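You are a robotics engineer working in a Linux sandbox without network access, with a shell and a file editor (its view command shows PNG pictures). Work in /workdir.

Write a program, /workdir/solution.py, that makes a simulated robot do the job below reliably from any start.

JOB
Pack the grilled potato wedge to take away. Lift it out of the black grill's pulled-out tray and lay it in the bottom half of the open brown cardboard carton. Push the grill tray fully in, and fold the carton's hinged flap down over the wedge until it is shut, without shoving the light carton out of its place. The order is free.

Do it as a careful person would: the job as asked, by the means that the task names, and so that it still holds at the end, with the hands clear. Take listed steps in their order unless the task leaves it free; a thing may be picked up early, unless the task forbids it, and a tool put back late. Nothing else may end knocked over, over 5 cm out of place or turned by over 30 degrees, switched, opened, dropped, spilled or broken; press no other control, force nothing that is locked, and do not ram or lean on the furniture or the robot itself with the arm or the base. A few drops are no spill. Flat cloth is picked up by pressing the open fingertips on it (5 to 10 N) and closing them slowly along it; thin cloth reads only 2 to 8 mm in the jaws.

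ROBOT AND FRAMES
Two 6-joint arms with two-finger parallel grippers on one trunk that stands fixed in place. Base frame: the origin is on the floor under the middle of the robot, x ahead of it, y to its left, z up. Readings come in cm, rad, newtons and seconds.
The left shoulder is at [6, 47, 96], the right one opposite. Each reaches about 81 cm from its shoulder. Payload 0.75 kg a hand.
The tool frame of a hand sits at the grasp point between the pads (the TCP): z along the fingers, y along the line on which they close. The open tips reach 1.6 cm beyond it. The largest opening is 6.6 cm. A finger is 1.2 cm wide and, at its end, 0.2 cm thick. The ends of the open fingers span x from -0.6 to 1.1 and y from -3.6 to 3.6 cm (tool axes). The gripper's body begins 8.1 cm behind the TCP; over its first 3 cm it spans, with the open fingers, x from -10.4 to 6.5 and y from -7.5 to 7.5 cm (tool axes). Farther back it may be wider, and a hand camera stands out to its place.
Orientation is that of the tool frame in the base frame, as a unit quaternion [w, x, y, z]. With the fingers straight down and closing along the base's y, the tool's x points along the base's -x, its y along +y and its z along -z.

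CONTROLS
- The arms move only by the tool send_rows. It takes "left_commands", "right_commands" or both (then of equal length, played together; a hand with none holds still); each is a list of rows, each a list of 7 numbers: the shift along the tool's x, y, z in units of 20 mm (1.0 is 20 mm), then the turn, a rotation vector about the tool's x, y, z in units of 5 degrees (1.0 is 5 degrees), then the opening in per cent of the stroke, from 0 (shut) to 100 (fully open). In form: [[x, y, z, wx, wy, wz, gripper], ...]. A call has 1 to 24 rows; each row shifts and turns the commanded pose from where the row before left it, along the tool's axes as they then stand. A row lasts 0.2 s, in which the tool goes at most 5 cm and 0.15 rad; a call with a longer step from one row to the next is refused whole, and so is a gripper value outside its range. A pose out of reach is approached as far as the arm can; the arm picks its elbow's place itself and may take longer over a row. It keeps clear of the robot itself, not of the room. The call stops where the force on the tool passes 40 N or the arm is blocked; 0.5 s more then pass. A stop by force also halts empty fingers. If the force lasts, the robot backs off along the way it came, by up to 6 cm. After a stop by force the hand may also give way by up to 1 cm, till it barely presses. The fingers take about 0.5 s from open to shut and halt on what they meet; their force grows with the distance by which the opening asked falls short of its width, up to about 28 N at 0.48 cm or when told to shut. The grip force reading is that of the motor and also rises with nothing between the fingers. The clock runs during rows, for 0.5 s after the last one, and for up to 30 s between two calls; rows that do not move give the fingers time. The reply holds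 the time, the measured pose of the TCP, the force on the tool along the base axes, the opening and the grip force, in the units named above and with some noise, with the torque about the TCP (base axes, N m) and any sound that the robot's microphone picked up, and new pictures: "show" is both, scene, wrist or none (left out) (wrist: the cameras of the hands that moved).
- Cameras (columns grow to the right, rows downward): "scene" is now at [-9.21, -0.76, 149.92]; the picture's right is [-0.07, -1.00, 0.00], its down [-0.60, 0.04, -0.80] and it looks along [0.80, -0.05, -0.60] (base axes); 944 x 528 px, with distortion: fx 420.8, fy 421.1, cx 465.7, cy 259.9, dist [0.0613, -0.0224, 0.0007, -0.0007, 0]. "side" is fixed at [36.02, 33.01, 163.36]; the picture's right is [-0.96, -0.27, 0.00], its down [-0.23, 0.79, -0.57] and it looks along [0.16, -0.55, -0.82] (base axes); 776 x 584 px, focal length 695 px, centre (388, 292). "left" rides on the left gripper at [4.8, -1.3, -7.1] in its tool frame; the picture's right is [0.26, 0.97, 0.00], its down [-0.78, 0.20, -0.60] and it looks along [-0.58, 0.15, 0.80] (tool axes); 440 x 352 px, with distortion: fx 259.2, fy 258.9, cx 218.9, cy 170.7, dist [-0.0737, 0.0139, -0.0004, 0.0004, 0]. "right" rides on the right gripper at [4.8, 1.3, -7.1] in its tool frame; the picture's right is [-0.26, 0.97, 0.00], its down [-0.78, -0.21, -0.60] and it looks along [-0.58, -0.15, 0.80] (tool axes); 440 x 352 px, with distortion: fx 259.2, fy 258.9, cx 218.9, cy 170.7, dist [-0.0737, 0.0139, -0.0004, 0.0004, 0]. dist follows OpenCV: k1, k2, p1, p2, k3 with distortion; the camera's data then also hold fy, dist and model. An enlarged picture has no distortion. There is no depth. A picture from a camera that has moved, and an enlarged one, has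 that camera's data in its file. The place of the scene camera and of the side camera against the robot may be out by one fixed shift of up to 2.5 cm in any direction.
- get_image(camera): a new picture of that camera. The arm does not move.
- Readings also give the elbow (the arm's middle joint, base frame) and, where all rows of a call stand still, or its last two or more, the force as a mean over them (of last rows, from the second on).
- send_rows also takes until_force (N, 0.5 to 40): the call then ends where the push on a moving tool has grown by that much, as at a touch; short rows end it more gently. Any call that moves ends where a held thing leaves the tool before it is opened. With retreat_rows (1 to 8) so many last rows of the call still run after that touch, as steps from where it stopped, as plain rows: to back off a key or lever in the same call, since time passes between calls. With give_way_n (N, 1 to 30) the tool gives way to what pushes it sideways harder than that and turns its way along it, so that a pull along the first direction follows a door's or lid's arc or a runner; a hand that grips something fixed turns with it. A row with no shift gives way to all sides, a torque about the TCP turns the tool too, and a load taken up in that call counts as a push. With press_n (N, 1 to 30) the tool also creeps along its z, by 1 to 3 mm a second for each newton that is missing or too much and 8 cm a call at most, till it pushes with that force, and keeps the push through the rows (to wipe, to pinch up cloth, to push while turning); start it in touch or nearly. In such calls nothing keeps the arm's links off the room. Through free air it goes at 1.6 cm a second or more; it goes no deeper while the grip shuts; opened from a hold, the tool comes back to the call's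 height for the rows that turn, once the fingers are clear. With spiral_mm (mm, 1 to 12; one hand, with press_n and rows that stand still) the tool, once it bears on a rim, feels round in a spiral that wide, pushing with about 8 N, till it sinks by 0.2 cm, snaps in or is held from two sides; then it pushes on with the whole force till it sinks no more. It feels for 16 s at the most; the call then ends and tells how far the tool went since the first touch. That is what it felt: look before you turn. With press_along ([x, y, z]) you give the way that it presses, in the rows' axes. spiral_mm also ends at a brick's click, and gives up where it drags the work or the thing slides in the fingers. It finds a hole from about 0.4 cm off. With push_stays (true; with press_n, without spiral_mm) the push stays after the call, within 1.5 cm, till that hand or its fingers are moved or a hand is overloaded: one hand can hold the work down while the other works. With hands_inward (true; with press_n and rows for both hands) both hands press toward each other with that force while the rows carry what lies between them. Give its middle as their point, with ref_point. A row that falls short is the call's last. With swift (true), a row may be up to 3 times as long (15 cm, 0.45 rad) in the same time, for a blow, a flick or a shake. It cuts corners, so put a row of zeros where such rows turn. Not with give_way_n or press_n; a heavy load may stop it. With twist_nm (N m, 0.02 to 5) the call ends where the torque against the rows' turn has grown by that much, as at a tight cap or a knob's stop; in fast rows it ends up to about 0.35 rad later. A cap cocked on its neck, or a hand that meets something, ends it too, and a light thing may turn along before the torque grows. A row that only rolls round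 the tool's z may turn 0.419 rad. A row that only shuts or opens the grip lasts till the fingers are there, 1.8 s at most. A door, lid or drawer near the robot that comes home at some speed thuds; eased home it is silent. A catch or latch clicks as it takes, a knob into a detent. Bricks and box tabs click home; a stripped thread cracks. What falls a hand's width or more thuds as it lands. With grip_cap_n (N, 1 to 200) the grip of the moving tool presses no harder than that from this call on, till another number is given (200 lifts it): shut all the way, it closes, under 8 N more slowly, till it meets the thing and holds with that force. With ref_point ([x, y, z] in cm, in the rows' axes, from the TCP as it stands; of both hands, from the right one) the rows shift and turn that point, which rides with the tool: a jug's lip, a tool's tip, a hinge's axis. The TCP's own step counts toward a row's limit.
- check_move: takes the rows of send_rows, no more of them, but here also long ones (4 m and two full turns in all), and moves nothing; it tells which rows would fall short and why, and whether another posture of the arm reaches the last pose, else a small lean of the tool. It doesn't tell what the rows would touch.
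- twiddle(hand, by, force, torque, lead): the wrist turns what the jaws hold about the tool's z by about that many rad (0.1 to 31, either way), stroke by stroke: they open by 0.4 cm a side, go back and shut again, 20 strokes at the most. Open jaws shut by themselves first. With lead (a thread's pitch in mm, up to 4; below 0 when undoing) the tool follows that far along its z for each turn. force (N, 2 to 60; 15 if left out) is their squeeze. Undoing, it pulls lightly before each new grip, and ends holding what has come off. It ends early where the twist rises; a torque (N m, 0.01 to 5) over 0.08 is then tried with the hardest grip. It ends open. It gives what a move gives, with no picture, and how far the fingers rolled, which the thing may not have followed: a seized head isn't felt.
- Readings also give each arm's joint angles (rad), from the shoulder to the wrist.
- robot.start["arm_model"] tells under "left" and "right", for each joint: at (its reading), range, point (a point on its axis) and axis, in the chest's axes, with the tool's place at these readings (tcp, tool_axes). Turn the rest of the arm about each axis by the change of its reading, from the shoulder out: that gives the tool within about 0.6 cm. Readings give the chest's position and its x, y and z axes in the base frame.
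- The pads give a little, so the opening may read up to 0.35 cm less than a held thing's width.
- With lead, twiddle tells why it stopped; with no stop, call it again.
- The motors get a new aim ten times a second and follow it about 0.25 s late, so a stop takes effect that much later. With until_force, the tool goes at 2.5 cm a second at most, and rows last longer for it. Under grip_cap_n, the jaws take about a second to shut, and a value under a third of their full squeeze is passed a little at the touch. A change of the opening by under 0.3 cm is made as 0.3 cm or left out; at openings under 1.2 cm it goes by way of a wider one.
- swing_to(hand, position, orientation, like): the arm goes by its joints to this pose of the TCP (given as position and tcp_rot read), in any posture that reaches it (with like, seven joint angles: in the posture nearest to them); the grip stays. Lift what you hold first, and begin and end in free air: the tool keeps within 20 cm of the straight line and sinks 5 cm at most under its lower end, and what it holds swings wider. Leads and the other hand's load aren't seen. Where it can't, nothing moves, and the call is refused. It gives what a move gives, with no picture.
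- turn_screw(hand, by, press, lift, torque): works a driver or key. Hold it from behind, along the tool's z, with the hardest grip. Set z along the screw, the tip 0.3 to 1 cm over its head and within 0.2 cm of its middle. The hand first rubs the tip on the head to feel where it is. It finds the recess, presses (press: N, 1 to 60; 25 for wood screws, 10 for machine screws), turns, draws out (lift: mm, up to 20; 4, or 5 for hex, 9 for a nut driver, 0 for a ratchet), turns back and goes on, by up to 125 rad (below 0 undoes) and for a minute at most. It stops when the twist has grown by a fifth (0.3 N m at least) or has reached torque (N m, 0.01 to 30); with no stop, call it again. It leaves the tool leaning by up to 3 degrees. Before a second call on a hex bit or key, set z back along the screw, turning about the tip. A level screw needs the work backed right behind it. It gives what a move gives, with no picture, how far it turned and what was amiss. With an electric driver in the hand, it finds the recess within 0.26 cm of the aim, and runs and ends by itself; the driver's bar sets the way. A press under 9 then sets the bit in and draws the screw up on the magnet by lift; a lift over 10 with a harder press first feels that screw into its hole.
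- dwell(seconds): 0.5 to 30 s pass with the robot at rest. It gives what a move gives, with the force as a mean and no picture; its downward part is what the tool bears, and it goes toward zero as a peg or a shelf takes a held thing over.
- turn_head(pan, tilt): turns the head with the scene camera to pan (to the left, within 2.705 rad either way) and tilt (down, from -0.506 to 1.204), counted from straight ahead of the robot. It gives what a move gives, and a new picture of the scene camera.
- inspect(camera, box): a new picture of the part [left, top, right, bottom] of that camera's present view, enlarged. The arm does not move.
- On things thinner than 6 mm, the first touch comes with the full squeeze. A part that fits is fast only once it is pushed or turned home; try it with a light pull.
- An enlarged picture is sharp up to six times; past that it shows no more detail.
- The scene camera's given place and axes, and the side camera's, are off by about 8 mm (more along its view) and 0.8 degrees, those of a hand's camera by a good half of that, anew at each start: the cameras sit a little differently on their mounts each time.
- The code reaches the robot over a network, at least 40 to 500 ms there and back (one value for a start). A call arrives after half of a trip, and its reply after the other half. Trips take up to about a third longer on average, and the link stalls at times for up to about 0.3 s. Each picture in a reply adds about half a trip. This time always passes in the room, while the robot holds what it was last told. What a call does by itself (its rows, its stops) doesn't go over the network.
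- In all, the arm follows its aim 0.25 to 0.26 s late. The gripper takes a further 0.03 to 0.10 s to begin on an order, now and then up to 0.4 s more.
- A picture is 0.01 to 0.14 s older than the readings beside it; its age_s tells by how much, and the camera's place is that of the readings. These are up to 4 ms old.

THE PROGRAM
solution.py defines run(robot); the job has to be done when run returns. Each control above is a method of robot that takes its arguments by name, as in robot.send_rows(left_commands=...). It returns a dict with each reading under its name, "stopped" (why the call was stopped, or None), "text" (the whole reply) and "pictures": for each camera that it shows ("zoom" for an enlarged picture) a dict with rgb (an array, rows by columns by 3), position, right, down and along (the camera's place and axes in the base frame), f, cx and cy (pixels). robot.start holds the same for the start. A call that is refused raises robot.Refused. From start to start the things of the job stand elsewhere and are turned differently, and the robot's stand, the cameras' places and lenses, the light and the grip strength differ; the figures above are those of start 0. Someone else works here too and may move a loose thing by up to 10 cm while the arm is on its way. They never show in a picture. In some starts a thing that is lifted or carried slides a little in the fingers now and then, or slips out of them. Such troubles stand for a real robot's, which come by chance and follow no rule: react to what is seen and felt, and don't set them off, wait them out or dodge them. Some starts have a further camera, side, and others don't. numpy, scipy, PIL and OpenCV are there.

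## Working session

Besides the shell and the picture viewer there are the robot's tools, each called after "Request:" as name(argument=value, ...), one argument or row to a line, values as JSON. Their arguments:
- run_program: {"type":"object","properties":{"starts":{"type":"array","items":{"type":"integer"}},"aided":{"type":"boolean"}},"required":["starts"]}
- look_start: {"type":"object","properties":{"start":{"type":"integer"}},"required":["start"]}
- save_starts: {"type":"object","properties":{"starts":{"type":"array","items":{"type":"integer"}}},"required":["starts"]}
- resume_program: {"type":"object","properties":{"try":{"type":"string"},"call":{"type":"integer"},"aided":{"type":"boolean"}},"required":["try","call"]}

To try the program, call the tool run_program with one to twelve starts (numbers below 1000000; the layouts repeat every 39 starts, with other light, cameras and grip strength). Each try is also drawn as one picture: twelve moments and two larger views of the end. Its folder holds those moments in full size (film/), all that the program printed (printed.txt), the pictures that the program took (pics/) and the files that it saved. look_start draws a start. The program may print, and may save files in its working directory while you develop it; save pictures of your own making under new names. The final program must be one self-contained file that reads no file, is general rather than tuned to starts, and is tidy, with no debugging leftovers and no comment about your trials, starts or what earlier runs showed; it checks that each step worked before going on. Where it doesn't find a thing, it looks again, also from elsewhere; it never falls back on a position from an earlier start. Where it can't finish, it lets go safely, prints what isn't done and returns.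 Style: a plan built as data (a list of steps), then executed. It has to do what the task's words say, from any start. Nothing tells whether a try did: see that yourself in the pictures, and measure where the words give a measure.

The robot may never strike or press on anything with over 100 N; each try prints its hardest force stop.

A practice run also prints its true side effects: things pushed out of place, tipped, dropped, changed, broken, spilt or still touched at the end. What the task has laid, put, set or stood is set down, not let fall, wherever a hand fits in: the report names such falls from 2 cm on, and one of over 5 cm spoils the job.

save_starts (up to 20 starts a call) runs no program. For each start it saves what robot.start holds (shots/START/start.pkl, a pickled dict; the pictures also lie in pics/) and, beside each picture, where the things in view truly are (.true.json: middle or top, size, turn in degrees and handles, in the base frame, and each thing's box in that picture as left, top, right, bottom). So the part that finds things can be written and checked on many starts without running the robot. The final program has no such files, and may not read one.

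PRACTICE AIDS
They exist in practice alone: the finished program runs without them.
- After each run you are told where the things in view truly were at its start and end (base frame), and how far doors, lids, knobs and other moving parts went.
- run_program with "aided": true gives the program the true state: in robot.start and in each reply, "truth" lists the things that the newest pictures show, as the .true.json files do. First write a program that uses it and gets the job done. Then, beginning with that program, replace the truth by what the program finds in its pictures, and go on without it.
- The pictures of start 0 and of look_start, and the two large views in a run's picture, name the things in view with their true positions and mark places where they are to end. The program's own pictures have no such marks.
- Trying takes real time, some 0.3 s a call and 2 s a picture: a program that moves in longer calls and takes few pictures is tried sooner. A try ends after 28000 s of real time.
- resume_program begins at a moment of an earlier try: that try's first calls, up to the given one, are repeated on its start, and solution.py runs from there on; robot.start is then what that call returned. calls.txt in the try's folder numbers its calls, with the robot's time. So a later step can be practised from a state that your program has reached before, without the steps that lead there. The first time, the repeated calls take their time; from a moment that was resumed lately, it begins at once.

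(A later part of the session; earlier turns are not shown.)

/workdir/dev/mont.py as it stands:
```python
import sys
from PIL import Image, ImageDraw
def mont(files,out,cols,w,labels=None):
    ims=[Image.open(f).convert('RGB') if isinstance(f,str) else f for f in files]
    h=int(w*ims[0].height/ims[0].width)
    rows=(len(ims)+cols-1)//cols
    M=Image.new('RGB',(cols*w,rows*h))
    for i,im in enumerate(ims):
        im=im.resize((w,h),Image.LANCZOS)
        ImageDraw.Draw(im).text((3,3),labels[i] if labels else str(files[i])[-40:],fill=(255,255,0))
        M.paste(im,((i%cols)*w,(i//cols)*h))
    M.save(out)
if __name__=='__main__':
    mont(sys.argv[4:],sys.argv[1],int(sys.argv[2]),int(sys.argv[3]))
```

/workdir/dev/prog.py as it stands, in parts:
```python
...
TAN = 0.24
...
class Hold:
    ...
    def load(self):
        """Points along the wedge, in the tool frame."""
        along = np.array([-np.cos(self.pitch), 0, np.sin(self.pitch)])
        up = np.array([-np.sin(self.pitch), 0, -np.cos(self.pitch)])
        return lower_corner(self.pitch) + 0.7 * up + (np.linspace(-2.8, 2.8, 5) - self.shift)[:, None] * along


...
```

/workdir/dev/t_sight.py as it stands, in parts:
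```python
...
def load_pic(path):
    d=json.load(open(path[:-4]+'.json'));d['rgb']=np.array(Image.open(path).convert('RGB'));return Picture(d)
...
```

Request:
run_program(
  starts=[18,1,3,5],
  aided=true,
)

```text
start 18: the program ran to its end; ended at 582 s after 374 calls; force stops 0; side effects: burger box was pushed out of place; picture: runs/025_start18/film.png
truly, at the start (base frame, cm): potato wedge middle [43.0, -30.3, 82.7], turned -81.0 degrees; burger box top [43.1, -4.2, 80.2], turned 75.0 degrees; grill tray middle [50.2, -35.2, 82.2], slid to 17.0 (shut 0.0, open 19.0); burger box lid middle [32.2, -1.4, 89.0], turned to 110.2 degrees (shut 0.0, open 165.0); burger box middle [43.1, -4.2, 81.8], turned 75.0 degrees; white cheese piece middle [48.0, 20.0, 81.5], turned -90.0 degrees; party grill middle [71.5, -34.0, 84.6], turned -86.0 degrees
truly, at the end (base frame, cm): potato wedge middle [44.5, 2.2, 81.0], turned -112.0 degrees; burger box top [43.7, 1.2, 80.2], turned 101.0 degrees; grill tray middle [67.2, -34.0, 82.2], slid to 0.0 (shut 0.0, open 19.0); burger box lid middle [43.8, 1.3, 86.2], turned to -0.0 degrees (shut 0.0, open 165.0); mince toast middle [53.0, 77.0, 97.8], turned -20.0 degrees; glass plate middle [53.0, 77.0, 96.7], turned -90.0 degrees; white cheese piece middle [48.0, 20.0, 81.5], turned -90.0 degrees
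truly, parts that move: grill tray slides from 0 (shut) to 190 (open) mm: 170 at the start, -0 to 170 on the way, 0 at the end; burger box lid turns from 0 (shut) to 165 (open) degrees: 110.2 at the start, -0 to 112.5 on the way, -0 at the end; waffle iron lid turns from 0 (shut) to 84 (open) degrees: -0 at the start, -0 to -0 on the way, -0 at the end; olive tongs arm turns from 0 (shut) to 7 (open) degrees: -0 at the start, -0 to -0 on the way, -0 at the end
18 {'drop'}
lay wedge in carton: injected drop
find wedge and make room round it: its check failed
find wedge and make room round it: wedge lies otherwise than it first seemed
find wedge and make room round it: right arm was stopped: stopped in row 6 (right 
lift wedge out: wedge is no longer where it was seen
find wedge and make room round it: wedge is no longer where it was seen
lift wedge out: wedge is no longer where it was seen
lift wedge out: wedge is no longer where it was seen
lift wedge out: wedge is no longer where it was seen
Done: wedge is in carton, tray is in and flap is shut.

start 1: the program ran to its end; ended at 203 s after 135 calls; force stops 0; side effects: none; picture: runs/025_start1/film.png
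truly, at the start (base frame, cm): potato wedge middle [48.8, -32.1, 82.7], turned 112.0 degrees; burger box top [44.3, -1.5, 80.2], turned 87.0 degrees; grill tray middle [45.2, -35.2, 82.2], slid to 17.0 (shut 0.0, open 19.0); burger box lid middle [33.0, -0.9, 89.0], turned to 110.2 degrees (shut 0.0, open 165.0); mince toast middle [48.0, 77.0, 97.8], turned -20.0 degrees; glass plate middle [48.0, 77.0, 96.7], turned -90.0 degrees; baking tray middle [58.5, 77.5, 96.2], turned 0.0 degrees; party grill middle [66.5, -34.0, 84.6], turned -86.0 degrees; white cheese piece middle [43.0, 20.0, 81.5], turned -90.0 degrees; tongs middle [67.2, 77.9, 97.5], turned -20.0 degrees; food box middle [67.8, 78.5, 98.9], turned 0.0 degrees; burger box middle [44.3, -1.5, 81.8], turned 87.0 degrees
truly, at the end (base frame, cm): potato wedge middle [44.7, -1.4, 81.1], turned 165.0 degrees; burger box top [44.6, -1.4, 80.2], turned 87.0 degrees; grill tray middle [62.2, -34.1, 82.2], slid to 0.0 (shut 0.0, open 19.0); burger box lid middle [44.6, -1.4, 86.2], turned to -0.0 degrees (shut 0.0, open 165.0); mince toast middle [48.0, 77.0, 97.8], turned -20.0 degrees; glass plate middle [48.0, 77.0, 96.7], turned -90.0 degrees; white cheese piece middle [43.0, 20.0, 81.5], turned -90.0 degrees
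truly, parts that move: grill tray slides from 0 (shut) to 190 (open) mm: 170 at the start, -0 to 170 on the way, 0 at the end; burger box lid turns from 0 (shut) to 165 (open) degrees: 110.2 at the start, -0 to 110.7 on the way, -0 at the end; waffle iron lid turns from 0 (shut) to 84 (open) degrees: -0 at the start, -0 to -0 on the way, -0 at the end; olive tongs arm turns from 0 (shut) to 7 (open) degrees: -0 at the start, -0 to -0 on the way, -0 at the end
1 {'carton', 'wedge'}
lift wedge out: wedge is no longer where it was seen
lay wedge in carton: carton is no longer where it was seen
Done: wedge is in carton, tray is in and flap is shut.

start 3: the program ran to its end; ended at 546 s after 365 calls; force stops 0; side effects: potato wedge was let fall 5 cm into its place; picture: runs/025_start3/film.png
truly, at the start (base frame, cm): potato wedge middle [35.9, -35.5, 82.7], turned 27.0 degrees; burger box top [31.7, 5.8, 80.2], turned 14.0 degrees; grill tray middle [35.2, -35.2, 82.2], slid to 17.0 (shut 0.0, open 19.0); burger box lid middle [29.1, 16.8, 89.0], turned to 110.2 degrees (shut 0.0, open 165.0); burger box middle [31.7, 5.8, 81.8], turned 14.0 degrees; party grill middle [56.5, -34.0, 84.6], turned -86.0 degrees; pail lid middle [60.8, 13.4, 95.9], turned -90.0 degrees; waffle iron lid middle [58.2, -3.5, 86.5], turned to -0.0 degrees (shut 0.0, open 84.0); olive tongs arm middle [59.7, 18.5, 88.8], turned to -0.0 degrees (shut 0.0, open 7.0); waffle iron middle [57.8, -3.5, 83.0], turned -90.0 degrees; olive tongs middle [61.6, 20.4, 90.7], turned -85.0 degrees; olives pail middle [61.0, 16.8, 87.5], turned -28.0 degrees
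truly, at the end (base frame, cm): potato wedge middle [31.8, -2.6, 80.6], turned 176.0 degrees; burger box top [31.6, 5.9, 80.2], turned 13.0 degrees; grill tray middle [35.3, -35.2, 82.2], slid to 16.96 (shut 0.0, open 19.0); burger box lid middle [29.0, 17.0, 88.9], turned to 111.3 degrees (shut 0.0, open 165.0); mince toast middle [38.0, 77.0, 97.8], turned -20.0 degrees; glass plate middle [38.0, 77.0, 96.7], turned -90.0 degrees; baking tray middle [48.5, 77.5, 96.2], turned 0.0 degrees; party grill middle [56.5, -34.0, 84.6], turned -86.0 degrees; roast peppers jar middle [57.2, 74.0, 136.6], turned -20.0 degrees; olive tongs middle [61.6, 20.4, 90.7], turned -85.0 degrees; tongs middle [57.2, 77.9, 97.5], turned -20.0 degrees; olive tongs arm middle [59.7, 18.5, 88.8], turned to -0.0 degrees (shut 0.0, open 7.0)
truly, parts that move: grill tray slides from 0 (shut) to 190 (open) mm: 170 at the start, 169.6 to 170 on the way, 169.6 at the end; burger box lid turns from 0 (shut) to 165 (open) degrees: 110.2 at the start, 110.2 to 111.3 on the way, 111.3 at the end; waffle iron lid turns from 0 (shut) to 84 (open) degrees: -0 at the start, -0 to -0 on the way, -0 at the end; olive tongs arm turns from 0 (shut) to 7 (open) degrees: -0 at the start, -0 to -0 on the way, -0 at the end
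3 {'carton2', 'drop2'}
lay wedge in carton: injected drop
find wedge and make room round it: wedge is no longer where it was seen
find wedge and make room round it: wedge is no longer where it was seen
find wedge and make room round it: wedge is no longer where it was seen
find wedge and make room round it: wedge is no longer where it was seen
find wedge and make room round it: wedge lies otherwise than it first seemed
find wedge and make room round it: wedge is no longer where it was seen
find wedge and make room round it: wedge is no longer where it was seen
find wedge and make room round it: wedge is no longer where it was seen
find wedge and make room round it: wedge is no longer where it was seen
find wedge and make room round it: wedge lies otherwise than it first seemed
find wedge and make room round it: wedge lies otherwise than it first seemed
find wedge and make room round it: wedge is no longer where it was seen
find wedge and make room round it: wedge is no longer where it was seen
find wedge and make room round it: wedge is no longer where it was seen
Not done: find wedge and make room round it; lift wedge out; lay wedge in

start 5: the program ran to its end; ended at 205 s after 158 calls; force stops 0; side effects: none; picture: runs/025_start5/film.png
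truly, at the start (base frame, cm): potato wedge middle [43.3, -39.1, 82.7], turned 0.0 degrees; burger box top [33.9, -6.5, 80.2], turned 24.0 degrees; grill tray middle [40.2, -35.2, 82.2], slid to 17.0 (shut 0.0, open 19.0); burger box lid middle [29.3, 3.8, 89.0], turned to 110.2 degrees (shut 0.0, open 165.0); mince toast middle [43.0, 77.0, 97.8], turned -20.0 degrees; glass plate middle [43.0, 77.0, 96.7], turned -90.0 degrees; baking tray middle [53.5, 77.5, 96.2], turned 0.0 degrees; party grill middle [61.5, -34.0, 84.6], turned -86.0 degrees; tongs middle [62.1, 77.9, 97.5], turned -20.0 degrees; white cheese piece middle [38.0, 20.0, 81.5], turned -90.0 degrees; food box middle [62.8, 78.5, 98.9], turned 0.0 degrees; burger box middle [33.9, -6.5, 81.8], turned 24.0 degrees; olive tongs middle [66.6, 20.4, 90.7], turned -85.0 degrees; tongs arm middle [64.1, 79.6, 97.4], turned to -0.0 degrees (shut 0.0, open 15.0)
truly, at the end (base frame, cm): potato wedge middle [32.7, -8.1, 81.1], turned -44.0 degrees; burger box top [34.3, -6.4, 80.2], turned 25.0 degrees; grill tray middle [57.2, -34.0, 82.2], slid to 0.0 (shut 0.0, open 19.0); burger box lid middle [34.3, -6.5, 86.2], turned to -0.0 degrees (shut 0.0, open 165.0); white cheese piece middle [38.0, 20.0, 81.5], turned -90.0 degrees; baking tray middle [53.5, 77.5, 96.2], turned 0.0 degrees
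truly, parts that move: grill tray slides from 0 (shut) to 190 (open) mm: 170 at the start, -0 to 170 on the way, 0 at the end; burger box lid turns from 0 (shut) to 165 (open) degrees: 110.2 at the start, -0 to 111.1 on the way, -0 at the end; tongs arm turns from 0 (shut) to 15 (open) degrees: -0 at the start, -0 to -0 on the way, -0 at the end; waffle iron lid turns from 0 (shut) to 84 (open) degrees: -0 at the start, -0 to -0 on the way, -0 at the end; olive tongs arm turns from 0 (shut) to 7 (open) degrees: -0 at the start, -0 to -0 on the way, -0 at the end
5 {'drop'}
lay wedge in carton: right arm was stopped: stopped in row 7 (right hand): the
Done: wedge is in carton, tray is in and flap is shut.
```

```bash
cd /workdir && awk '/INJECT/{f=1} f' runs/025_start3/log.txt | cut -c1-230 | head -90
```

```text
INJECT drop2
> plan_carry 23 [ 37.64 -33.94  85.18   0.47   0.1   -0.18] [ 35.39 -12.39  85.08   1.73   0.07   0.02] [33.34  7.21 85.18  2.88  0.05  0.2 ] end [33.34  7.21 80.73  2.88  0.05  0.2 ] offset [ 1.68  0.83 -1.03]
  #45 69.2 r n2 [ 36.37 -34.71  86.67] F [ -0.  -0. -11.] w 1.37 6.0   wedge.centre=[36.0, -35.5, 85.3]
  #46 73.3 r n17 [32.57 -2.08 86.78] F [-10. -17.   0.] w 1.37 5.5   wedge.centre=[32.9, -2.4, 85.8]
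  #47 74.7 r n2 [32.51 -1.95 86.79] F [ -7. -15.   0.] w 3.96 0.1   wedge.centre=[31.8, -2.6, 80.6] floor.top=[31.6, 5.9, 80.2] floor.yaw=13.0 x lid.now=111.3
  #48 78.8 r n6 [32.48 -1.88 86.72] F [-1. -4.  2.] w 0.0 0.0  
PRINT lay the wedge in the carton: injected drop
  #49 80.8 r n6 [32.53 -1.96 94.49] F [ 1. -1. -9.] w 0.0 0.0  
== make_room
  #50 inspect
> carton_stays True [0.2s]
  #51 82.3 r n1 [32.52 -1.97 94.63] F [ 1.  2. -8.] w 0.0 0.0  
  #52 inspect
  #53 inspect
> wedge_in Wedge([33.6  -1.3  78.71], 3.07, 6.97) [0.0s]
> wedge_in Wedge([34.41 -1.06 78.71], 0.037, 6.91) [0.0s]
> wedge_in Wedge([34.43 -1.05 78.71], 0.042, 6.86) [0.0s]
  #54 inspect
> carton_stays True [0.2s]
> plan_view [29.52  2.7  93.04  1.12  0.07  0.14] [0.0s]
  #55 86.2 r n7 [29.98  0.27 94.82] F [ -9. -19.  -4.] w 0.0 0.1  
  #56 88.2 r n6 [27.68  1.82 94.6 ] F [ -8. -19.  -3.] w 0.0 0.0  
  #57 89.7 r n2 [27.63  1.96 94.6 ] F [ -8. -21.  -4.] w 6.6 0.0  
  #58 90.7 r n1 [27.64  1.98 94.61] F [ -8. -19.  -3.] w 6.6 0.0  
> floor_mark 0.005 [0.1s]
> plan_view [27.91  0.73 97.35  1.12  0.07  0.14] [0.0s]
  #59 92.3 r n3 [26.21 -0.08 98.42] F [ 9. 21.  2.] w 6.6 0.0  
  #60 93.3 r n1 [26.21  0.09 98.89] F [ 2.  7. -4.] w 6.6 0.1  
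  #61 94.3 r n1 [26.27  0.16 99.03] F [ 2.  9. -3.] w 6.6 0.0  
> floor_mark 0.013 [0.1s]
> plan_grasp (Move([34.27 -1.75 80.8   2.67 -0.44  0.46], [ 0.5  -0.26  0.83], 0.74, 11.10), Hold(0.60, -0.21, -0.70)) [0.2s]
> plan_grasp (Move([35.32 -2.   80.71 -0.47  0.23  0.12], [-0.13  0.07  0.99], 1.00, 17.41), Hold(0.150, 0.21, 1.30)) [0.1s]
> plan_catch (Move([34.04 -1.93 80.91  2.27 -0.16  0.73], [ 0.39 -0.47  0.79], 0.25, 4.30), Hold(0.66, -0.35, -0.75)) [1.0s]
  #62 97.0 r n2 [26.27  0.17 99.13] F [ 3. 10. -2.] w 6.6 0.1  
  #63 99.3 r n7 [31.06 -4.06 94.58] F [12. 17. -0.] w 6.6 0.0  
  #64 101.4 r n7 [35.74 -7.96 90.55] F [1. 2. 5.] w 6.6 0.1  
  #65 102.4 r n1 [35.61 -8.01 90.18] F [-12. -10.   1.] w 6.6 0.1  
  #66 103.3 r n1 [35.57 -7.96 90.18] F [-11.  -9.   1.] w 6.6 0.1  
> wedge_in None [0.0s]
! approach Setback('the wedge is no longer where it was seen')
PRINT find the wedge and make room round it: the wedge is no longer where it was seen
== make_room
  #67 inspect
> carton_stays True [0.2s]
  #68 105.0 r n1 [35.61 -7.95 90.19] F [-10.  -8.   2.] w 6.6 0.1  
  #69 inspect
  #70 inspect
> wedge_in None [0.0s]
> wedge_in None [0.0s]
> wedge_in None [0.0s]
  #71 inspect
> carton_stays True [0.2s]
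> plan_view [29.52  2.69 93.06  1.12  0.07  0.14] [0.0s]
  #72 108.9 r n7 [31.89 -3.11 92.36] F [-10. -15.  -1.] w 6.6 0.0  
  #73 111.2 r n7 [27.73  1.98 94.32] F [ -7. -21.  -5.] w 6.6 0.0  
  #74 112.1 r n1 [27.71  2.   94.32] F [ -7. -19.  -3.] w 6.6 0.1  
> floor_mark 0.004 [0.0s]
> plan_view [27.91  0.73 97.37  1.12  0.07  0.14] [0.0s]
  #75 113.7 r n3 [26.13 -0.06 98.47] F [ 8. 22.  2.] w 6.6 0.0  
  #76 114.7 r n1 [26.08 -0.07 98.7 ] F [ 9. 23.  4.] w 6.6 0.0  
  #77 115.6 r n1 [26.08 -0.08 98.71] F [ 8. 21.  3.] w 6.6 0.0  
> floor_mark 0.012 [0.0s]
> plan_view [ 30.31 -34.26 103.21   0.38   0.     0.  ] [0.0s]
  #78 118.4 r n9 [ 27.61 -17.77 101.5 ] F [ 9. 14.  2.] w 6.6 0.1  
  #79 120.9 r n9 [ 28.96 -35.73 104.43] F [11.  8.  3.] w 6.6 0.1  
  #80 121.9 r n1 [ 28.91 -35.81 104.44] F [11.  8.  4.] w 6.6 0.0  
> wedge_in None [0.0s]
  #81 inspect
> wedge_in None [0.0s]
> plan_view [ 29.44 -15.74 103.21   0.88   0.     0.  ] [0.0s]
  #82 125.3 r n10 [ 28.23 -17.07 104.91] F [ -7. -12.  -8.] w 6.6 0.1  
  #83 126.2 r n1 [ 28.01 -16.81 104.7 ] F [ -9. -12.  -8.] w 6.6 0.0  
  #84 127.2 r n1 [ 28.01 -16.79 104.7 ] F [ -8. -11.  -6.] w 6.6 0.1  
> wedge_in Wedge([34.25 -1.11 78.71], 0.069, 5.71) [0.0s]
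> plan_grasp (Move([33.65 -0.79 80.81  0.07  0.46 -0.18], [-0.43 -0.03  0.9 ], 1.32, 22.59), Hold(0.45, -0.21, -0.70)) [0.1s]
> plan_grasp (Move([33.11 -0.85 80.55 -3.07  0.46 -0.18], [-0.43 -0.03  0.9 ], 1.33, 22.62), Hold(-0.45, 0.21, 0.70)) [0.1s]
> plan_catch (Move([34.06 -2.18 80.91  2.41 -0.26  0.7 ], [ 0.46 -0.41  0.79], 0.23, 5.95), Hold(0.66, -0.35, 0.000)) [0.7s]
  #85 129.4 r n2 [ 28.03 -16.76 104.74] F [ -6. -10.  -6.] w 6.6 0.0  
  #86 132.0 r n9 [ 32.7  -12.14  96.92] F [2. 2. 7.] w 6.6 0.1  
  #87 134.4 r n8 [36.55 -7.62 90.09] F [-11.  -9.   3.] w 6.6 0.1  
  #88 135.3 r n1 [36.63 -7.58 90.12] F [-9. -8.  3.] w 6.6 0.0  
> wedge_in None [0.0s]
! approach Setback('the wedge is no longer where it was seen')
PRINT find the wedge and make room round it: the wedge is no longer where it was seen
== make_room
  #89 inspect
> carton_stays True [0.2s]
  #90 137.0 r n1 [36.67 -7.57 90.12] F [-8. -6.  2.] w 6.6 0.1  
  #91 inspect
  #92 inspect
```

```bash
cd /workdir && awk '/INJECT/{f=1} f' runs/025_start18/log.txt | grep -v "^  #.*w [0-9.]* [0-9.]* *$" | cut -c1-230 | head -150
```

```text
INJECT drop
> plan_carry 13 [ 44.37 -28.87  84.97   1.65  -0.21  -0.01] [ 44.16 -14.57  84.95   1.03  -0.15   0.09] [43.99 -2.66 84.97  0.52 -0.1   0.18] end [43.99 -2.66 80.52  0.52 -0.1   0.18] offset [ 0.91  1.15 -1.3 ]
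  #47 70.5 r n2 [ 43.48 -29.93  86.54] F [-1. -0. -8.] w 1.36 5.3   wedge.centre=[43.1, -30.2, 85.4]
  #48 72.7 r n7 [ 43.2  -12.93  86.69] F [-14. -12.  -0.] w 1.36 4.8   wedge.centre=[42.9, -12.9, 85.4]
  #49 75.3 r n2 [ 43.17 -12.94  86.7 ] F [-1. -2. -1.] w 3.96 0.0   wedge.centre=[43.7, -12.9, 80.6] floor.top=[43.1, -4.1, 80.2] floor.yaw=76.0 x lid.now=110.3
  #50 79.7 r n6 [ 43.16 -12.9   86.71] F [6. 4. 2.] w 0.0 0.1   wedge.centre=[43.8, -12.9, 80.6]
PRINT lay the wedge in the carton: injected drop
== make_room
  #52 inspect
> carton_stays True [0.2s]
  #54 inspect
  #55 inspect
> wedge_in Wedge([ 44.75 -11.22  78.39], -3.04, 6.99) [0.0s]
> wedge_in Wedge([ 44.66 -11.    78.39], 0.075, 6.34) [0.0s]
> wedge_in Wedge([ 44.67 -10.98  78.39], 0.086, 6.43) [0.1s]
  #56 inspect
> carton_stays True [0.2s]
> plan_view [42.26 -6.46 93.57  1.62 -0.    0.  ] [0.0s]
> floor_mark 0.012 [0.0s]
> plan_view [40.39 -7.63 98.19  1.37  0.    0.  ] [0.0s]
> floor_mark 0.016 [0.1s]
> plan_grasp (Move([ 43.88 -11.66  80.46   0.1    0.28   0.24], [-0.29 -0.03  0.96], 1.13, 18.22), Hold(0.30, 0.21, -1.30)) [0.1s]
> plan_grasp (Move([ 45.33 -11.21  80.15  -3.44   0.64   0.02], [-0.54  0.17  0.83], inf, inf), Hold(-0.60, -0.21, -1.30)) [0.0s]
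> plan_catch (Move([ 42.44 -11.63  80.42   0.9    0.39   0.25], [-0.26 -0.33  0.9 ], 0.68, 12.06), Hold(0.44, -0.150, -2.25)) [0.8s]
> plan_catch (Move([ 45.02 -10.24  80.63  -0.3    0.32  -0.46], [-0.41  0.12  0.9 ], 1.24, 23.98), Hold(0.44, -0.35, 0.000)) [0.1s]
> wedge_in Wedge([ 45.15 -11.39  78.39], -3.07, 6.85) [0.0s]
> wedge_in Wedge([ 45.25 -11.4   78.39], -3.11, 6.92) [0.0s]
> wedge_in Wedge([ 44.25 -11.52  78.39], 2.99, 7.01) [0.0s]
> approach Move([ 41.93 -11.93  80.42   0.9    0.39   0.25], [-0.26 -0.33  0.9 ], 0.68, 12.06) [0.2s]
> feel -0.095 [0.0s]
  #84 123.3 r n6 [ 41.04 -13.24  82.19] F [-3. -5.  2.] w 0.99 3.7   wedge.centre=[43.9, -11.8, 80.7] floor.top=[43.2, -3.5, 80.2] floor.yaw=80.0 x lid.now=110.7
> plan_slide [-2.77  1.15  0.  ] [0.0s]
  #85 125.3 r n6 [ 38.38 -12.28  82.05] F [10. 10.  0.] w 0.95 2.2   wedge.centre=[41.3, -10.8, 80.7] floor.top=[43.3, -3.0, 80.2] floor.yaw=83.0 x lid.now=110.9
  #86 127.3 r n2 [ 38.65 -12.46  82.18] F [-0. -5.  2.] w 2.73 0.0   wedge.centre=[41.3, -10.6, 80.6] x lid.now=111.0
  #87 129.3 r n6 [ 32.13 -13.05  86.21] F [ 8. 10. -6.] w 2.75 0.0   wedge.centre=[41.2, -10.6, 80.6] floor.top=[43.3, -2.9, 80.2] x lid.now=111.1
  #89 inspect
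  #90 inspect
> wedge_in None [0.0s]
> wedge_in Wedge([40.26 -9.39 78.39], 0.044, 3.43) [0.0s]
> wedge_in Wedge([40.28 -9.35 78.39], 0.058, 3.45) [0.1s]
  #91 inspect
> carton_stays False [0.1s]
  #92 turn_head
  #93 inspect
> search_carton CartonFit(Carton([43.92 -1.37 78.43], 6.16, 1.92), [-0.  0. -0.], 0.83, 0.94) [0.8s]
> search_carton CartonFit(Carton([41.54 -0.92 78.39], 3.01, 0.031), [-0.  0. -0.], 0.81, 0.90) [0.7s]
> plan_view [42.68 -7.51 92.78  1.63 -0.01  0.15] [0.0s]
> floor_mark 0.006 [0.0s]
> plan_view [40.69 -6.49 98.15  1.38  0.    0.  ] [0.0s]
> floor_mark 0.010 [0.0s]
    make_room None carton Carton([43.92 -1.37 78.43], 6.16, 1.92) grill Grill([ 58.9  -33.02  78.39], 0.054, 17.30)
== has_room
> plan_grasp (Move([41.14 -8.96 80.29  0.06 -0.29 -0.23], [0.3  0.02 0.96], 1.31, 22.17), Hold(-0.30, -0.21, 0.70)) [0.1s]
> plan_grasp (Move([39.52 -9.01 80.29 -3.48  0.21 -0.3 ], [-0.28  0.1   0.96], 1.53, 33.93), Hold(-0.30, 0.21, 0.70)) [0.0s]
    has_room False carton Carton([43.92 -1.37 78.43], 6.16, 1.92) grill Grill([ 58.9  -33.02  78.39], 0.054, 17.30)
PRINT find the wedge and make room round it: its check failed
== make_room
  #101 inspect
> carton_stays True [0.1s]
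  #103 inspect
  #104 inspect
> wedge_in Wedge([42.02 -8.88 78.39], -3.00, 5.83) [0.0s]
> wedge_in Wedge([41.19 -9.   78.39], 0.168, 5.37) [0.0s]
> wedge_in Wedge([41.28 -8.96 78.39], 0.177, 5.55) [0.1s]
  #105 inspect
> carton_stays True [0.2s]
> plan_view [42.65 -7.52 92.8   1.63 -0.01  0.15] [0.0s]
> floor_mark 0.008 [0.0s]
> plan_view [40.67 -6.51 98.16  1.38  0.    0.  ] [0.0s]
> floor_mark 0.008 [0.0s]
> plan_grasp (Move([44.   -8.94 80.39  0.14  0.12  0.23], [-0.15 -0.02  0.99], 1.26, 21.62), Hold(0.150, 0.21, 1.30)) [0.1s]
> plan_grasp (Move([42.59 -8.85 80.15 -3.4   0.63  0.05], [-0.55  0.14  0.83], inf, inf), Hold(-0.60, -0.21, -1.30)) [0.0s]
> plan_catch (Move([ 40.59 -10.04  80.21  -2.2    0.11   0.46], [-0.25 -0.35  0.9 ], 0.69, 10.16), Hold(-0.44, -0.180, 1.50)) [0.6s]
> plan_catch (Move([41.87 -8.12 80.57 -0.26  0.12 -0.39], [-0.21  0.06  0.98], 1.11, 20.36), Hold(0.22, -0.35, -0.75)) [0.2s]
> wedge_in Wedge([41.62 -9.18 78.39], 0.24, 5.50) [0.0s]
! approach Setback('the wedge lies otherwise than it first seemed')
PRINT find the wedge and make room round it: the wedge lies otherwise than it first seemed
== make_room
  #116 inspect
> carton_stays True [0.1s]
  #118 inspect
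  #119 inspect
> wedge_in Wedge([41.61 -9.2  78.39], 0.24, 5.51) [0.0s]
> wedge_in Wedge([41.21 -9.   78.39], 0.168, 5.39) [0.0s]
> wedge_in Wedge([41.26 -8.97 78.39], 0.171, 5.51) [0.0s]
  #120 inspect
> carton_stays True [0.2s]
> plan_view [42.65 -7.52 92.8   1.63 -0.01  0.15] [0.0s]
> floor_mark 0.016 [0.1s]
> plan_view [40.66 -6.5  98.17  1.38  0.    0.  ] [0.0s]
> floor_mark 0.014 [0.0s]
> plan_grasp (Move([43.13 -8.29 80.39  0.17  0.18 -0.18], [-0.15 -0.03  0.99], 1.19, 19.65), Hold(0.150, -0.21, 1.30)) [0.1s]
> plan_grasp (Move([40.77 -8.76 80.5  -0.23  0.39 -0.31], [-0.42  0.1   0.9 ], 1.68, 38.17), Hold(0.45, -0.21, -0.70)) [0.0s]
> plan_catch (Move([ 39.83 -10.14  80.17  -2.17   0.12   0.45], [-0.24 -0.35  0.9 ], 0.57, 9.26), Hold(-0.44, -0.150, 1.50)) [0.7s]
> plan_catch (Move([41.84 -8.08 80.57 -0.23  0.13 -0.39], [-0.21  0.05  0.98], 1.09, 18.28), Hold(0.22, -0.35, 0.000)) [0.2s]
> wedge_in Wedge([41.47 -9.23 78.39], 0.24, 5.18) [0.0s]
> wedge_in Wedge([41.74 -9.27 78.39], 0.25, 5.81) [0.0s]
> wedge_in Wedge([41.82 -9.29 78.39], 0.26, 5.99) [0.0s]
> approach Move([ 40.14 -10.53  80.17  -2.17   0.12   0.45], [-0.24 -0.35  0.9 ], 0.57, 9.26) [0.2s]
  #148 218.3 r n1 [ 39.04 -11.67  82.05] F [3. 3. 6.] w 2.71 0.0   wedge.centre=[41.2, -10.5, 80.6]
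> feel -0.035 [0.0s]
  #152 224.2 r n6 [ 39.2  -11.77  81.98] F [-3. -3.  2.] w 0.99 3.5   wedge.centre=[40.7, -9.4, 80.9] floor.top=[43.5, -0.4, 80.2] floor.yaw=94.0 x lid.now=111.6
> plan_slide [3. 0. 0.] [0.1s]
  #153 226.7 r n6 [ 42.39 -11.84  82.08] F [ 4.  3. -0.] w 0.0 18.0 stopped in row 6 (right hand): the held thing left the tool; the commanded pose is now the measured one ['stopped in row 6 (right hand): the held thing left the t
PRINT find the wedge and make room round it: the right arm was stopped: stopped in row 6 (right hand): the held thing left the tool; the commanded pose is now the measured one
== make_room
  #155 inspect
> carton_stays False [0.2s]
  #156 turn_head
  #157 inspect
> search_carton CartonFit(Carton([44.1   2.56 78.58], 0.184, 1.95), [-0. -0. -0.], 0.95, 0.93) [0.8s]
> search_carton CartonFit(Carton([41.84  2.06 78.4 ], 0.170, -0.001), [-0.  0. -0.], 0.88, 0.90) [0.8s]
  #159 inspect
  #160 inspect
> wedge_in Wedge([44.87 -6.92 78.39], -2.15, 5.99) [0.0s]
> wedge_in Wedge([ 30.47 -20.21  78.39], 1.41, 8.55) [0.0s]
> wedge_in Wedge([28.2  -7.86 78.39], -1.73, 3.83) [0.0s]
  #161 inspect
> carton_stays True [0.2s]
> plan_view [45.36 -5.62 91.89  1.92 -0.1   0.28] [0.0s]
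> floor_mark 0.008 [0.0s]
> plan_view [42.74 -6.13 97.26  1.67 -0.01  0.15] [0.0s]
> floor_mark 0.009 [0.0s]
> plan_grasp (Move([ 30.24 -19.51  80.39   1.41   0.23   0.11], [-0.02 -0.15  0.99], 0.000, 0.144), Hold(0.150, -0.21, 0.000)) [0.1s]
    make_room None carton Carton([44.1   2.56 78.59], 0.184, 1.95) grill Grill([ 58.9  -33.02  78.39], 0.054, 17.30)
== has_room
> plan_grasp (Move([ 30.24 -19.51  80.39   1.41   0.23   0.11], [-0.02 -0.15  0.99], 0.000, 0.144), Hold(0.150, -0.21, 0.000)) [0.1s]
    has_room True carton Carton([44.1   2.56 78.59], 0.184, 1.95) grill Grill([ 58.9  -33.02  78.39], 0.054, 17.30)
== pick_up_wedge
> plan_grasp (Move([ 30.16 -19.49  80.45   1.41   0.28   0.11], [-0.02 -0.15  0.99], 0.000, 0.74), Hold(0.150, -0.26, 0.000)) [0.1s]
> wedge_in Wedge([44.91 -6.39 78.39], 0.83, 6.88) [0.0s]
! approach Setback('the wedge is no longer where it was seen')
PRINT lift the wedge out: the wedge is no longer where it was seen
== make_room
  #173 inspect
> carton_stays True [0.2s]
  #175 inspect
  #176 inspect
> wedge_in Wedge([44.98 -6.27 78.39], 0.83, 7.18) [0.0s]
> wedge_in None [0.0s]
> wedge_in Wedge([28.21 -7.86 78.39], -1.73, 3.84) [0.1s]
  #177 inspect
> carton_stays True [0.2s]
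> plan_view [45.34 -5.62 91.91  1.92 -0.1   0.28] [0.0s]
> floor_mark 0.007 [0.1s]
> plan_view [42.72 -6.13 97.28  1.67 -0.01  0.15] [0.0s]
> floor_mark 0.013 [0.1s]
> plan_grasp (Move([43.64 -7.52 80.24 -1.91  0.35  0.35], [-0.15 -0.41  0.9 ], 1.10, 21.50), Hold(-0.45, 0.21, 1.30)) [0.1s]
> plan_grasp (Move([45.07 -5.75 80.5  -1.91  0.05 -0.49], [0.15 0.41 0.9 ], 1.35, 26.41), Hold(0.45, 0.21, -0.70)) [0.0s]
> plan_catch (Move([44.21 -7.25 80.21 -1.51  0.15  0.45], [ 0.03 -0.43  0.9 ], 0.062, 2.76), Hold(-0.44, 0.180, 0.75)) [0.7s]
```

```bash
cd /workdir && ls runs/025_start3/pics/*.png | xargs -n1 basename | sed -n 20,44p | tr '\n' ' '; cd runs/025_start3/pics; python3 /workdir/dev/mont.py /workdir/dev/m1.png 3 440 051_right.png 066_right.png 084_right.png 088_right.png 052_zoom.png ../../025_start18/pics/053_right.png
```

```text
053_zoom.png 062_zoom.png 063_right.png 064_zoom.png 065_zoom.png 066_zoom.png 071_right.png 075_right.png 081_right.png 082_zoom.png 083_right.png 085_zoom.png 086_zoom.png 087_zoom.png 091_right.png 094_right.png 098_right.png 099_zoom.png 103_right.png 108_right.png 109_zoom.png 110_right.png 111_zoom.png 112_zoom.png 113_zoom.png Traceback (most recent call last):
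  File "/workdir/dev/mont.py", line 14, in <module>
    mont(sys.argv[4:],sys.argv[1],int(sys.argv[2]),int(sys.argv[3]))
    ~~~~^^^^^^^^^^^^^^^^^^^^^^^^^^^^^^^^^^^^^^^^^^^^^^^^^^^^^^^^^^^^
  File "/workdir/dev/mont.py", line 4, in mont
    ims=[Image.open(f).convert('RGB') if isinstance(f,str) else f for f in files]
         ~~~~~~~~~~^^^
    fp = builtins.open(filename, "rb")
FileNotFoundError: [Errno 2] No such file or directory: '051_right.png'
```

View /workdir/dev/m1.png

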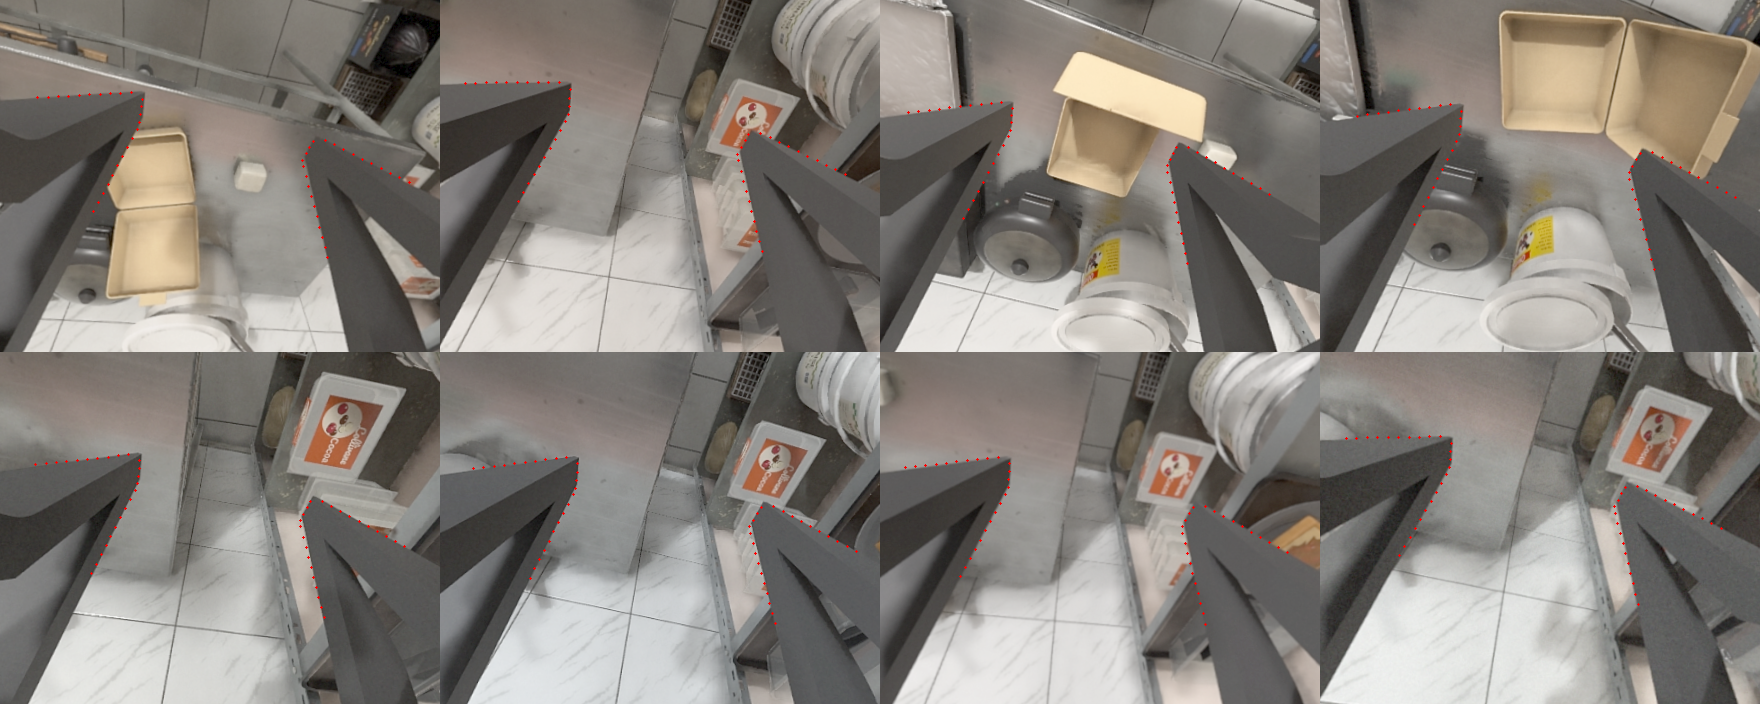

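```bash
cd /workdir && ls runs/025_start3/pics/*.png | xargs -n1 basename | sed -n 8,40p | tr '\n' ' '; sed -n '45,70p' runs/025_start3/calls.txt | cut -c1-100
```

```text
009_zoom.png 010_scene.png 011_zoom.png 018_zoom.png 019_right.png 020_zoom.png 021_right.png 022_zoom.png 023_zoom.png 029_right.png 035_right.png 038_right.png 053_zoom.png 062_zoom.png 063_right.png 064_zoom.png 065_zoom.png 066_zoom.png 071_right.png 075_right.png 081_right.png 082_zoom.png 083_right.png 085_zoom.png 086_zoom.png 087_zoom.png 091_right.png 094_right.png 098_right.png 099_zoom.png 103_right.png 108_right.png 109_zoom.png 45 69.2 s send_rows
46 73.3 s send_rows
47 74.7 s send_rows
48 78.8 s send_rows
49 80.8 s send_rows
50 81.1 s inspect
51 82.3 s send_rows
52 82.7 s inspect
53 83.2 s inspect
54 83.7 s inspect
55 86.2 s send_rows
56 88.2 s send_rows
57 89.7 s send_rows
58 90.7 s send_rows
59 92.3 s send_rows
60 93.3 s send_rows
61 94.3 s send_rows
62 97.0 s send_rows
63 99.3 s send_rows
64 101.4 s send_rows
65 102.4 s send_rows
66 103.3 s send_rows
67 103.8 s inspect
68 105.0 s send_rows
69 105.4 s inspect
70 105.8 s inspect
```

```bash
cd /workdir/runs/025_start3/pics; python3 /workdir/dev/mont.py /workdir/dev/m1.png 3 440 063_right.png 071_right.png 081_right.png 098_right.png 103_right.png 064_zoom.png
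```

```text
(no output)
```

View /workdir/dev/m1.png

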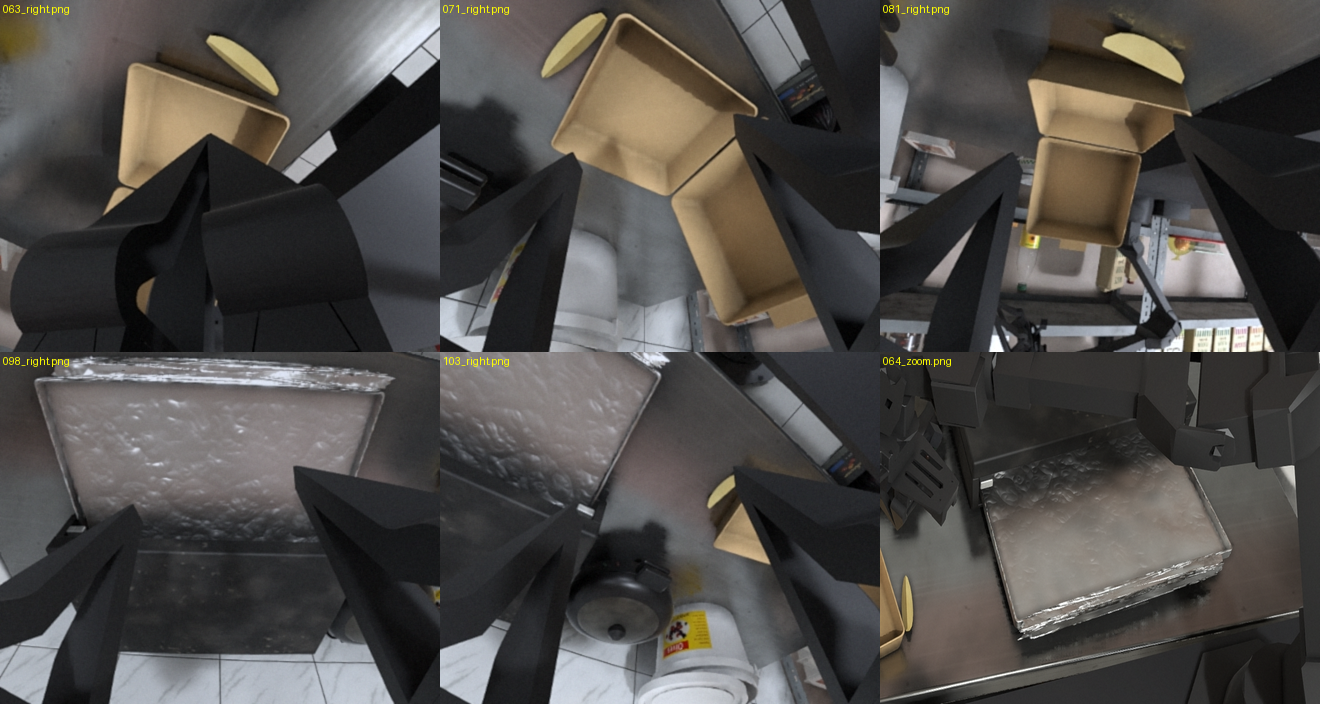

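```bash
cd /workdir && cat > dev/t_tint.py <<'EOF'
import sys,glob,pickle;sys.path.insert(0,'/workdir/dev')
from t_sight import *
from mont import mont
def tint(p,mix=0.9,blur=1.0):
    r,g,b=np.moveaxis(np.log(cv2.GaussianBlur(np.float32(p.rgb),(0,0),blur)+4),-1,0)
    return b-g-mix*(g-r)
def show(p):
    t=tint(p);m=p.tan>TAN;t0=np.median(t[m]) if m.any() else 0
    v=np.uint8(np.clip(128-(t-t0)*128/0.15,0,255));im=cv2.applyColorMap(v,cv2.COLORMAP_JET)[...,::-1].copy();im[p.tan<0.21]=0
    return [Image.fromarray(p.rgb),Image.fromarray(im)]
if __name__=='__main__':
    ims=[]
    for f in sys.argv[1:]:
        ims+=show(pickle.load(open(f,'rb'))[0] if f.endswith('pkl') else load_pic(f))
    mont(ims,'/workdir/dev/m1.png',6,300)
EOF
L=""; for r in 023_start10 023_start11 023_start13 023_start14 023_start15 023_start7 024_start16 024_start17 024_start19 024_start43 024_start48 021_start2; do L="$L $(ls runs/$r/floor_*.pkl | tail -1)"; done; python3 dev/t_tint.py runs/025_start3/pics/081_right.png runs/025_start3/pics/071_right.png runs/025_start3/pics/064_zoom.png $L
```

```text
(no output)
```

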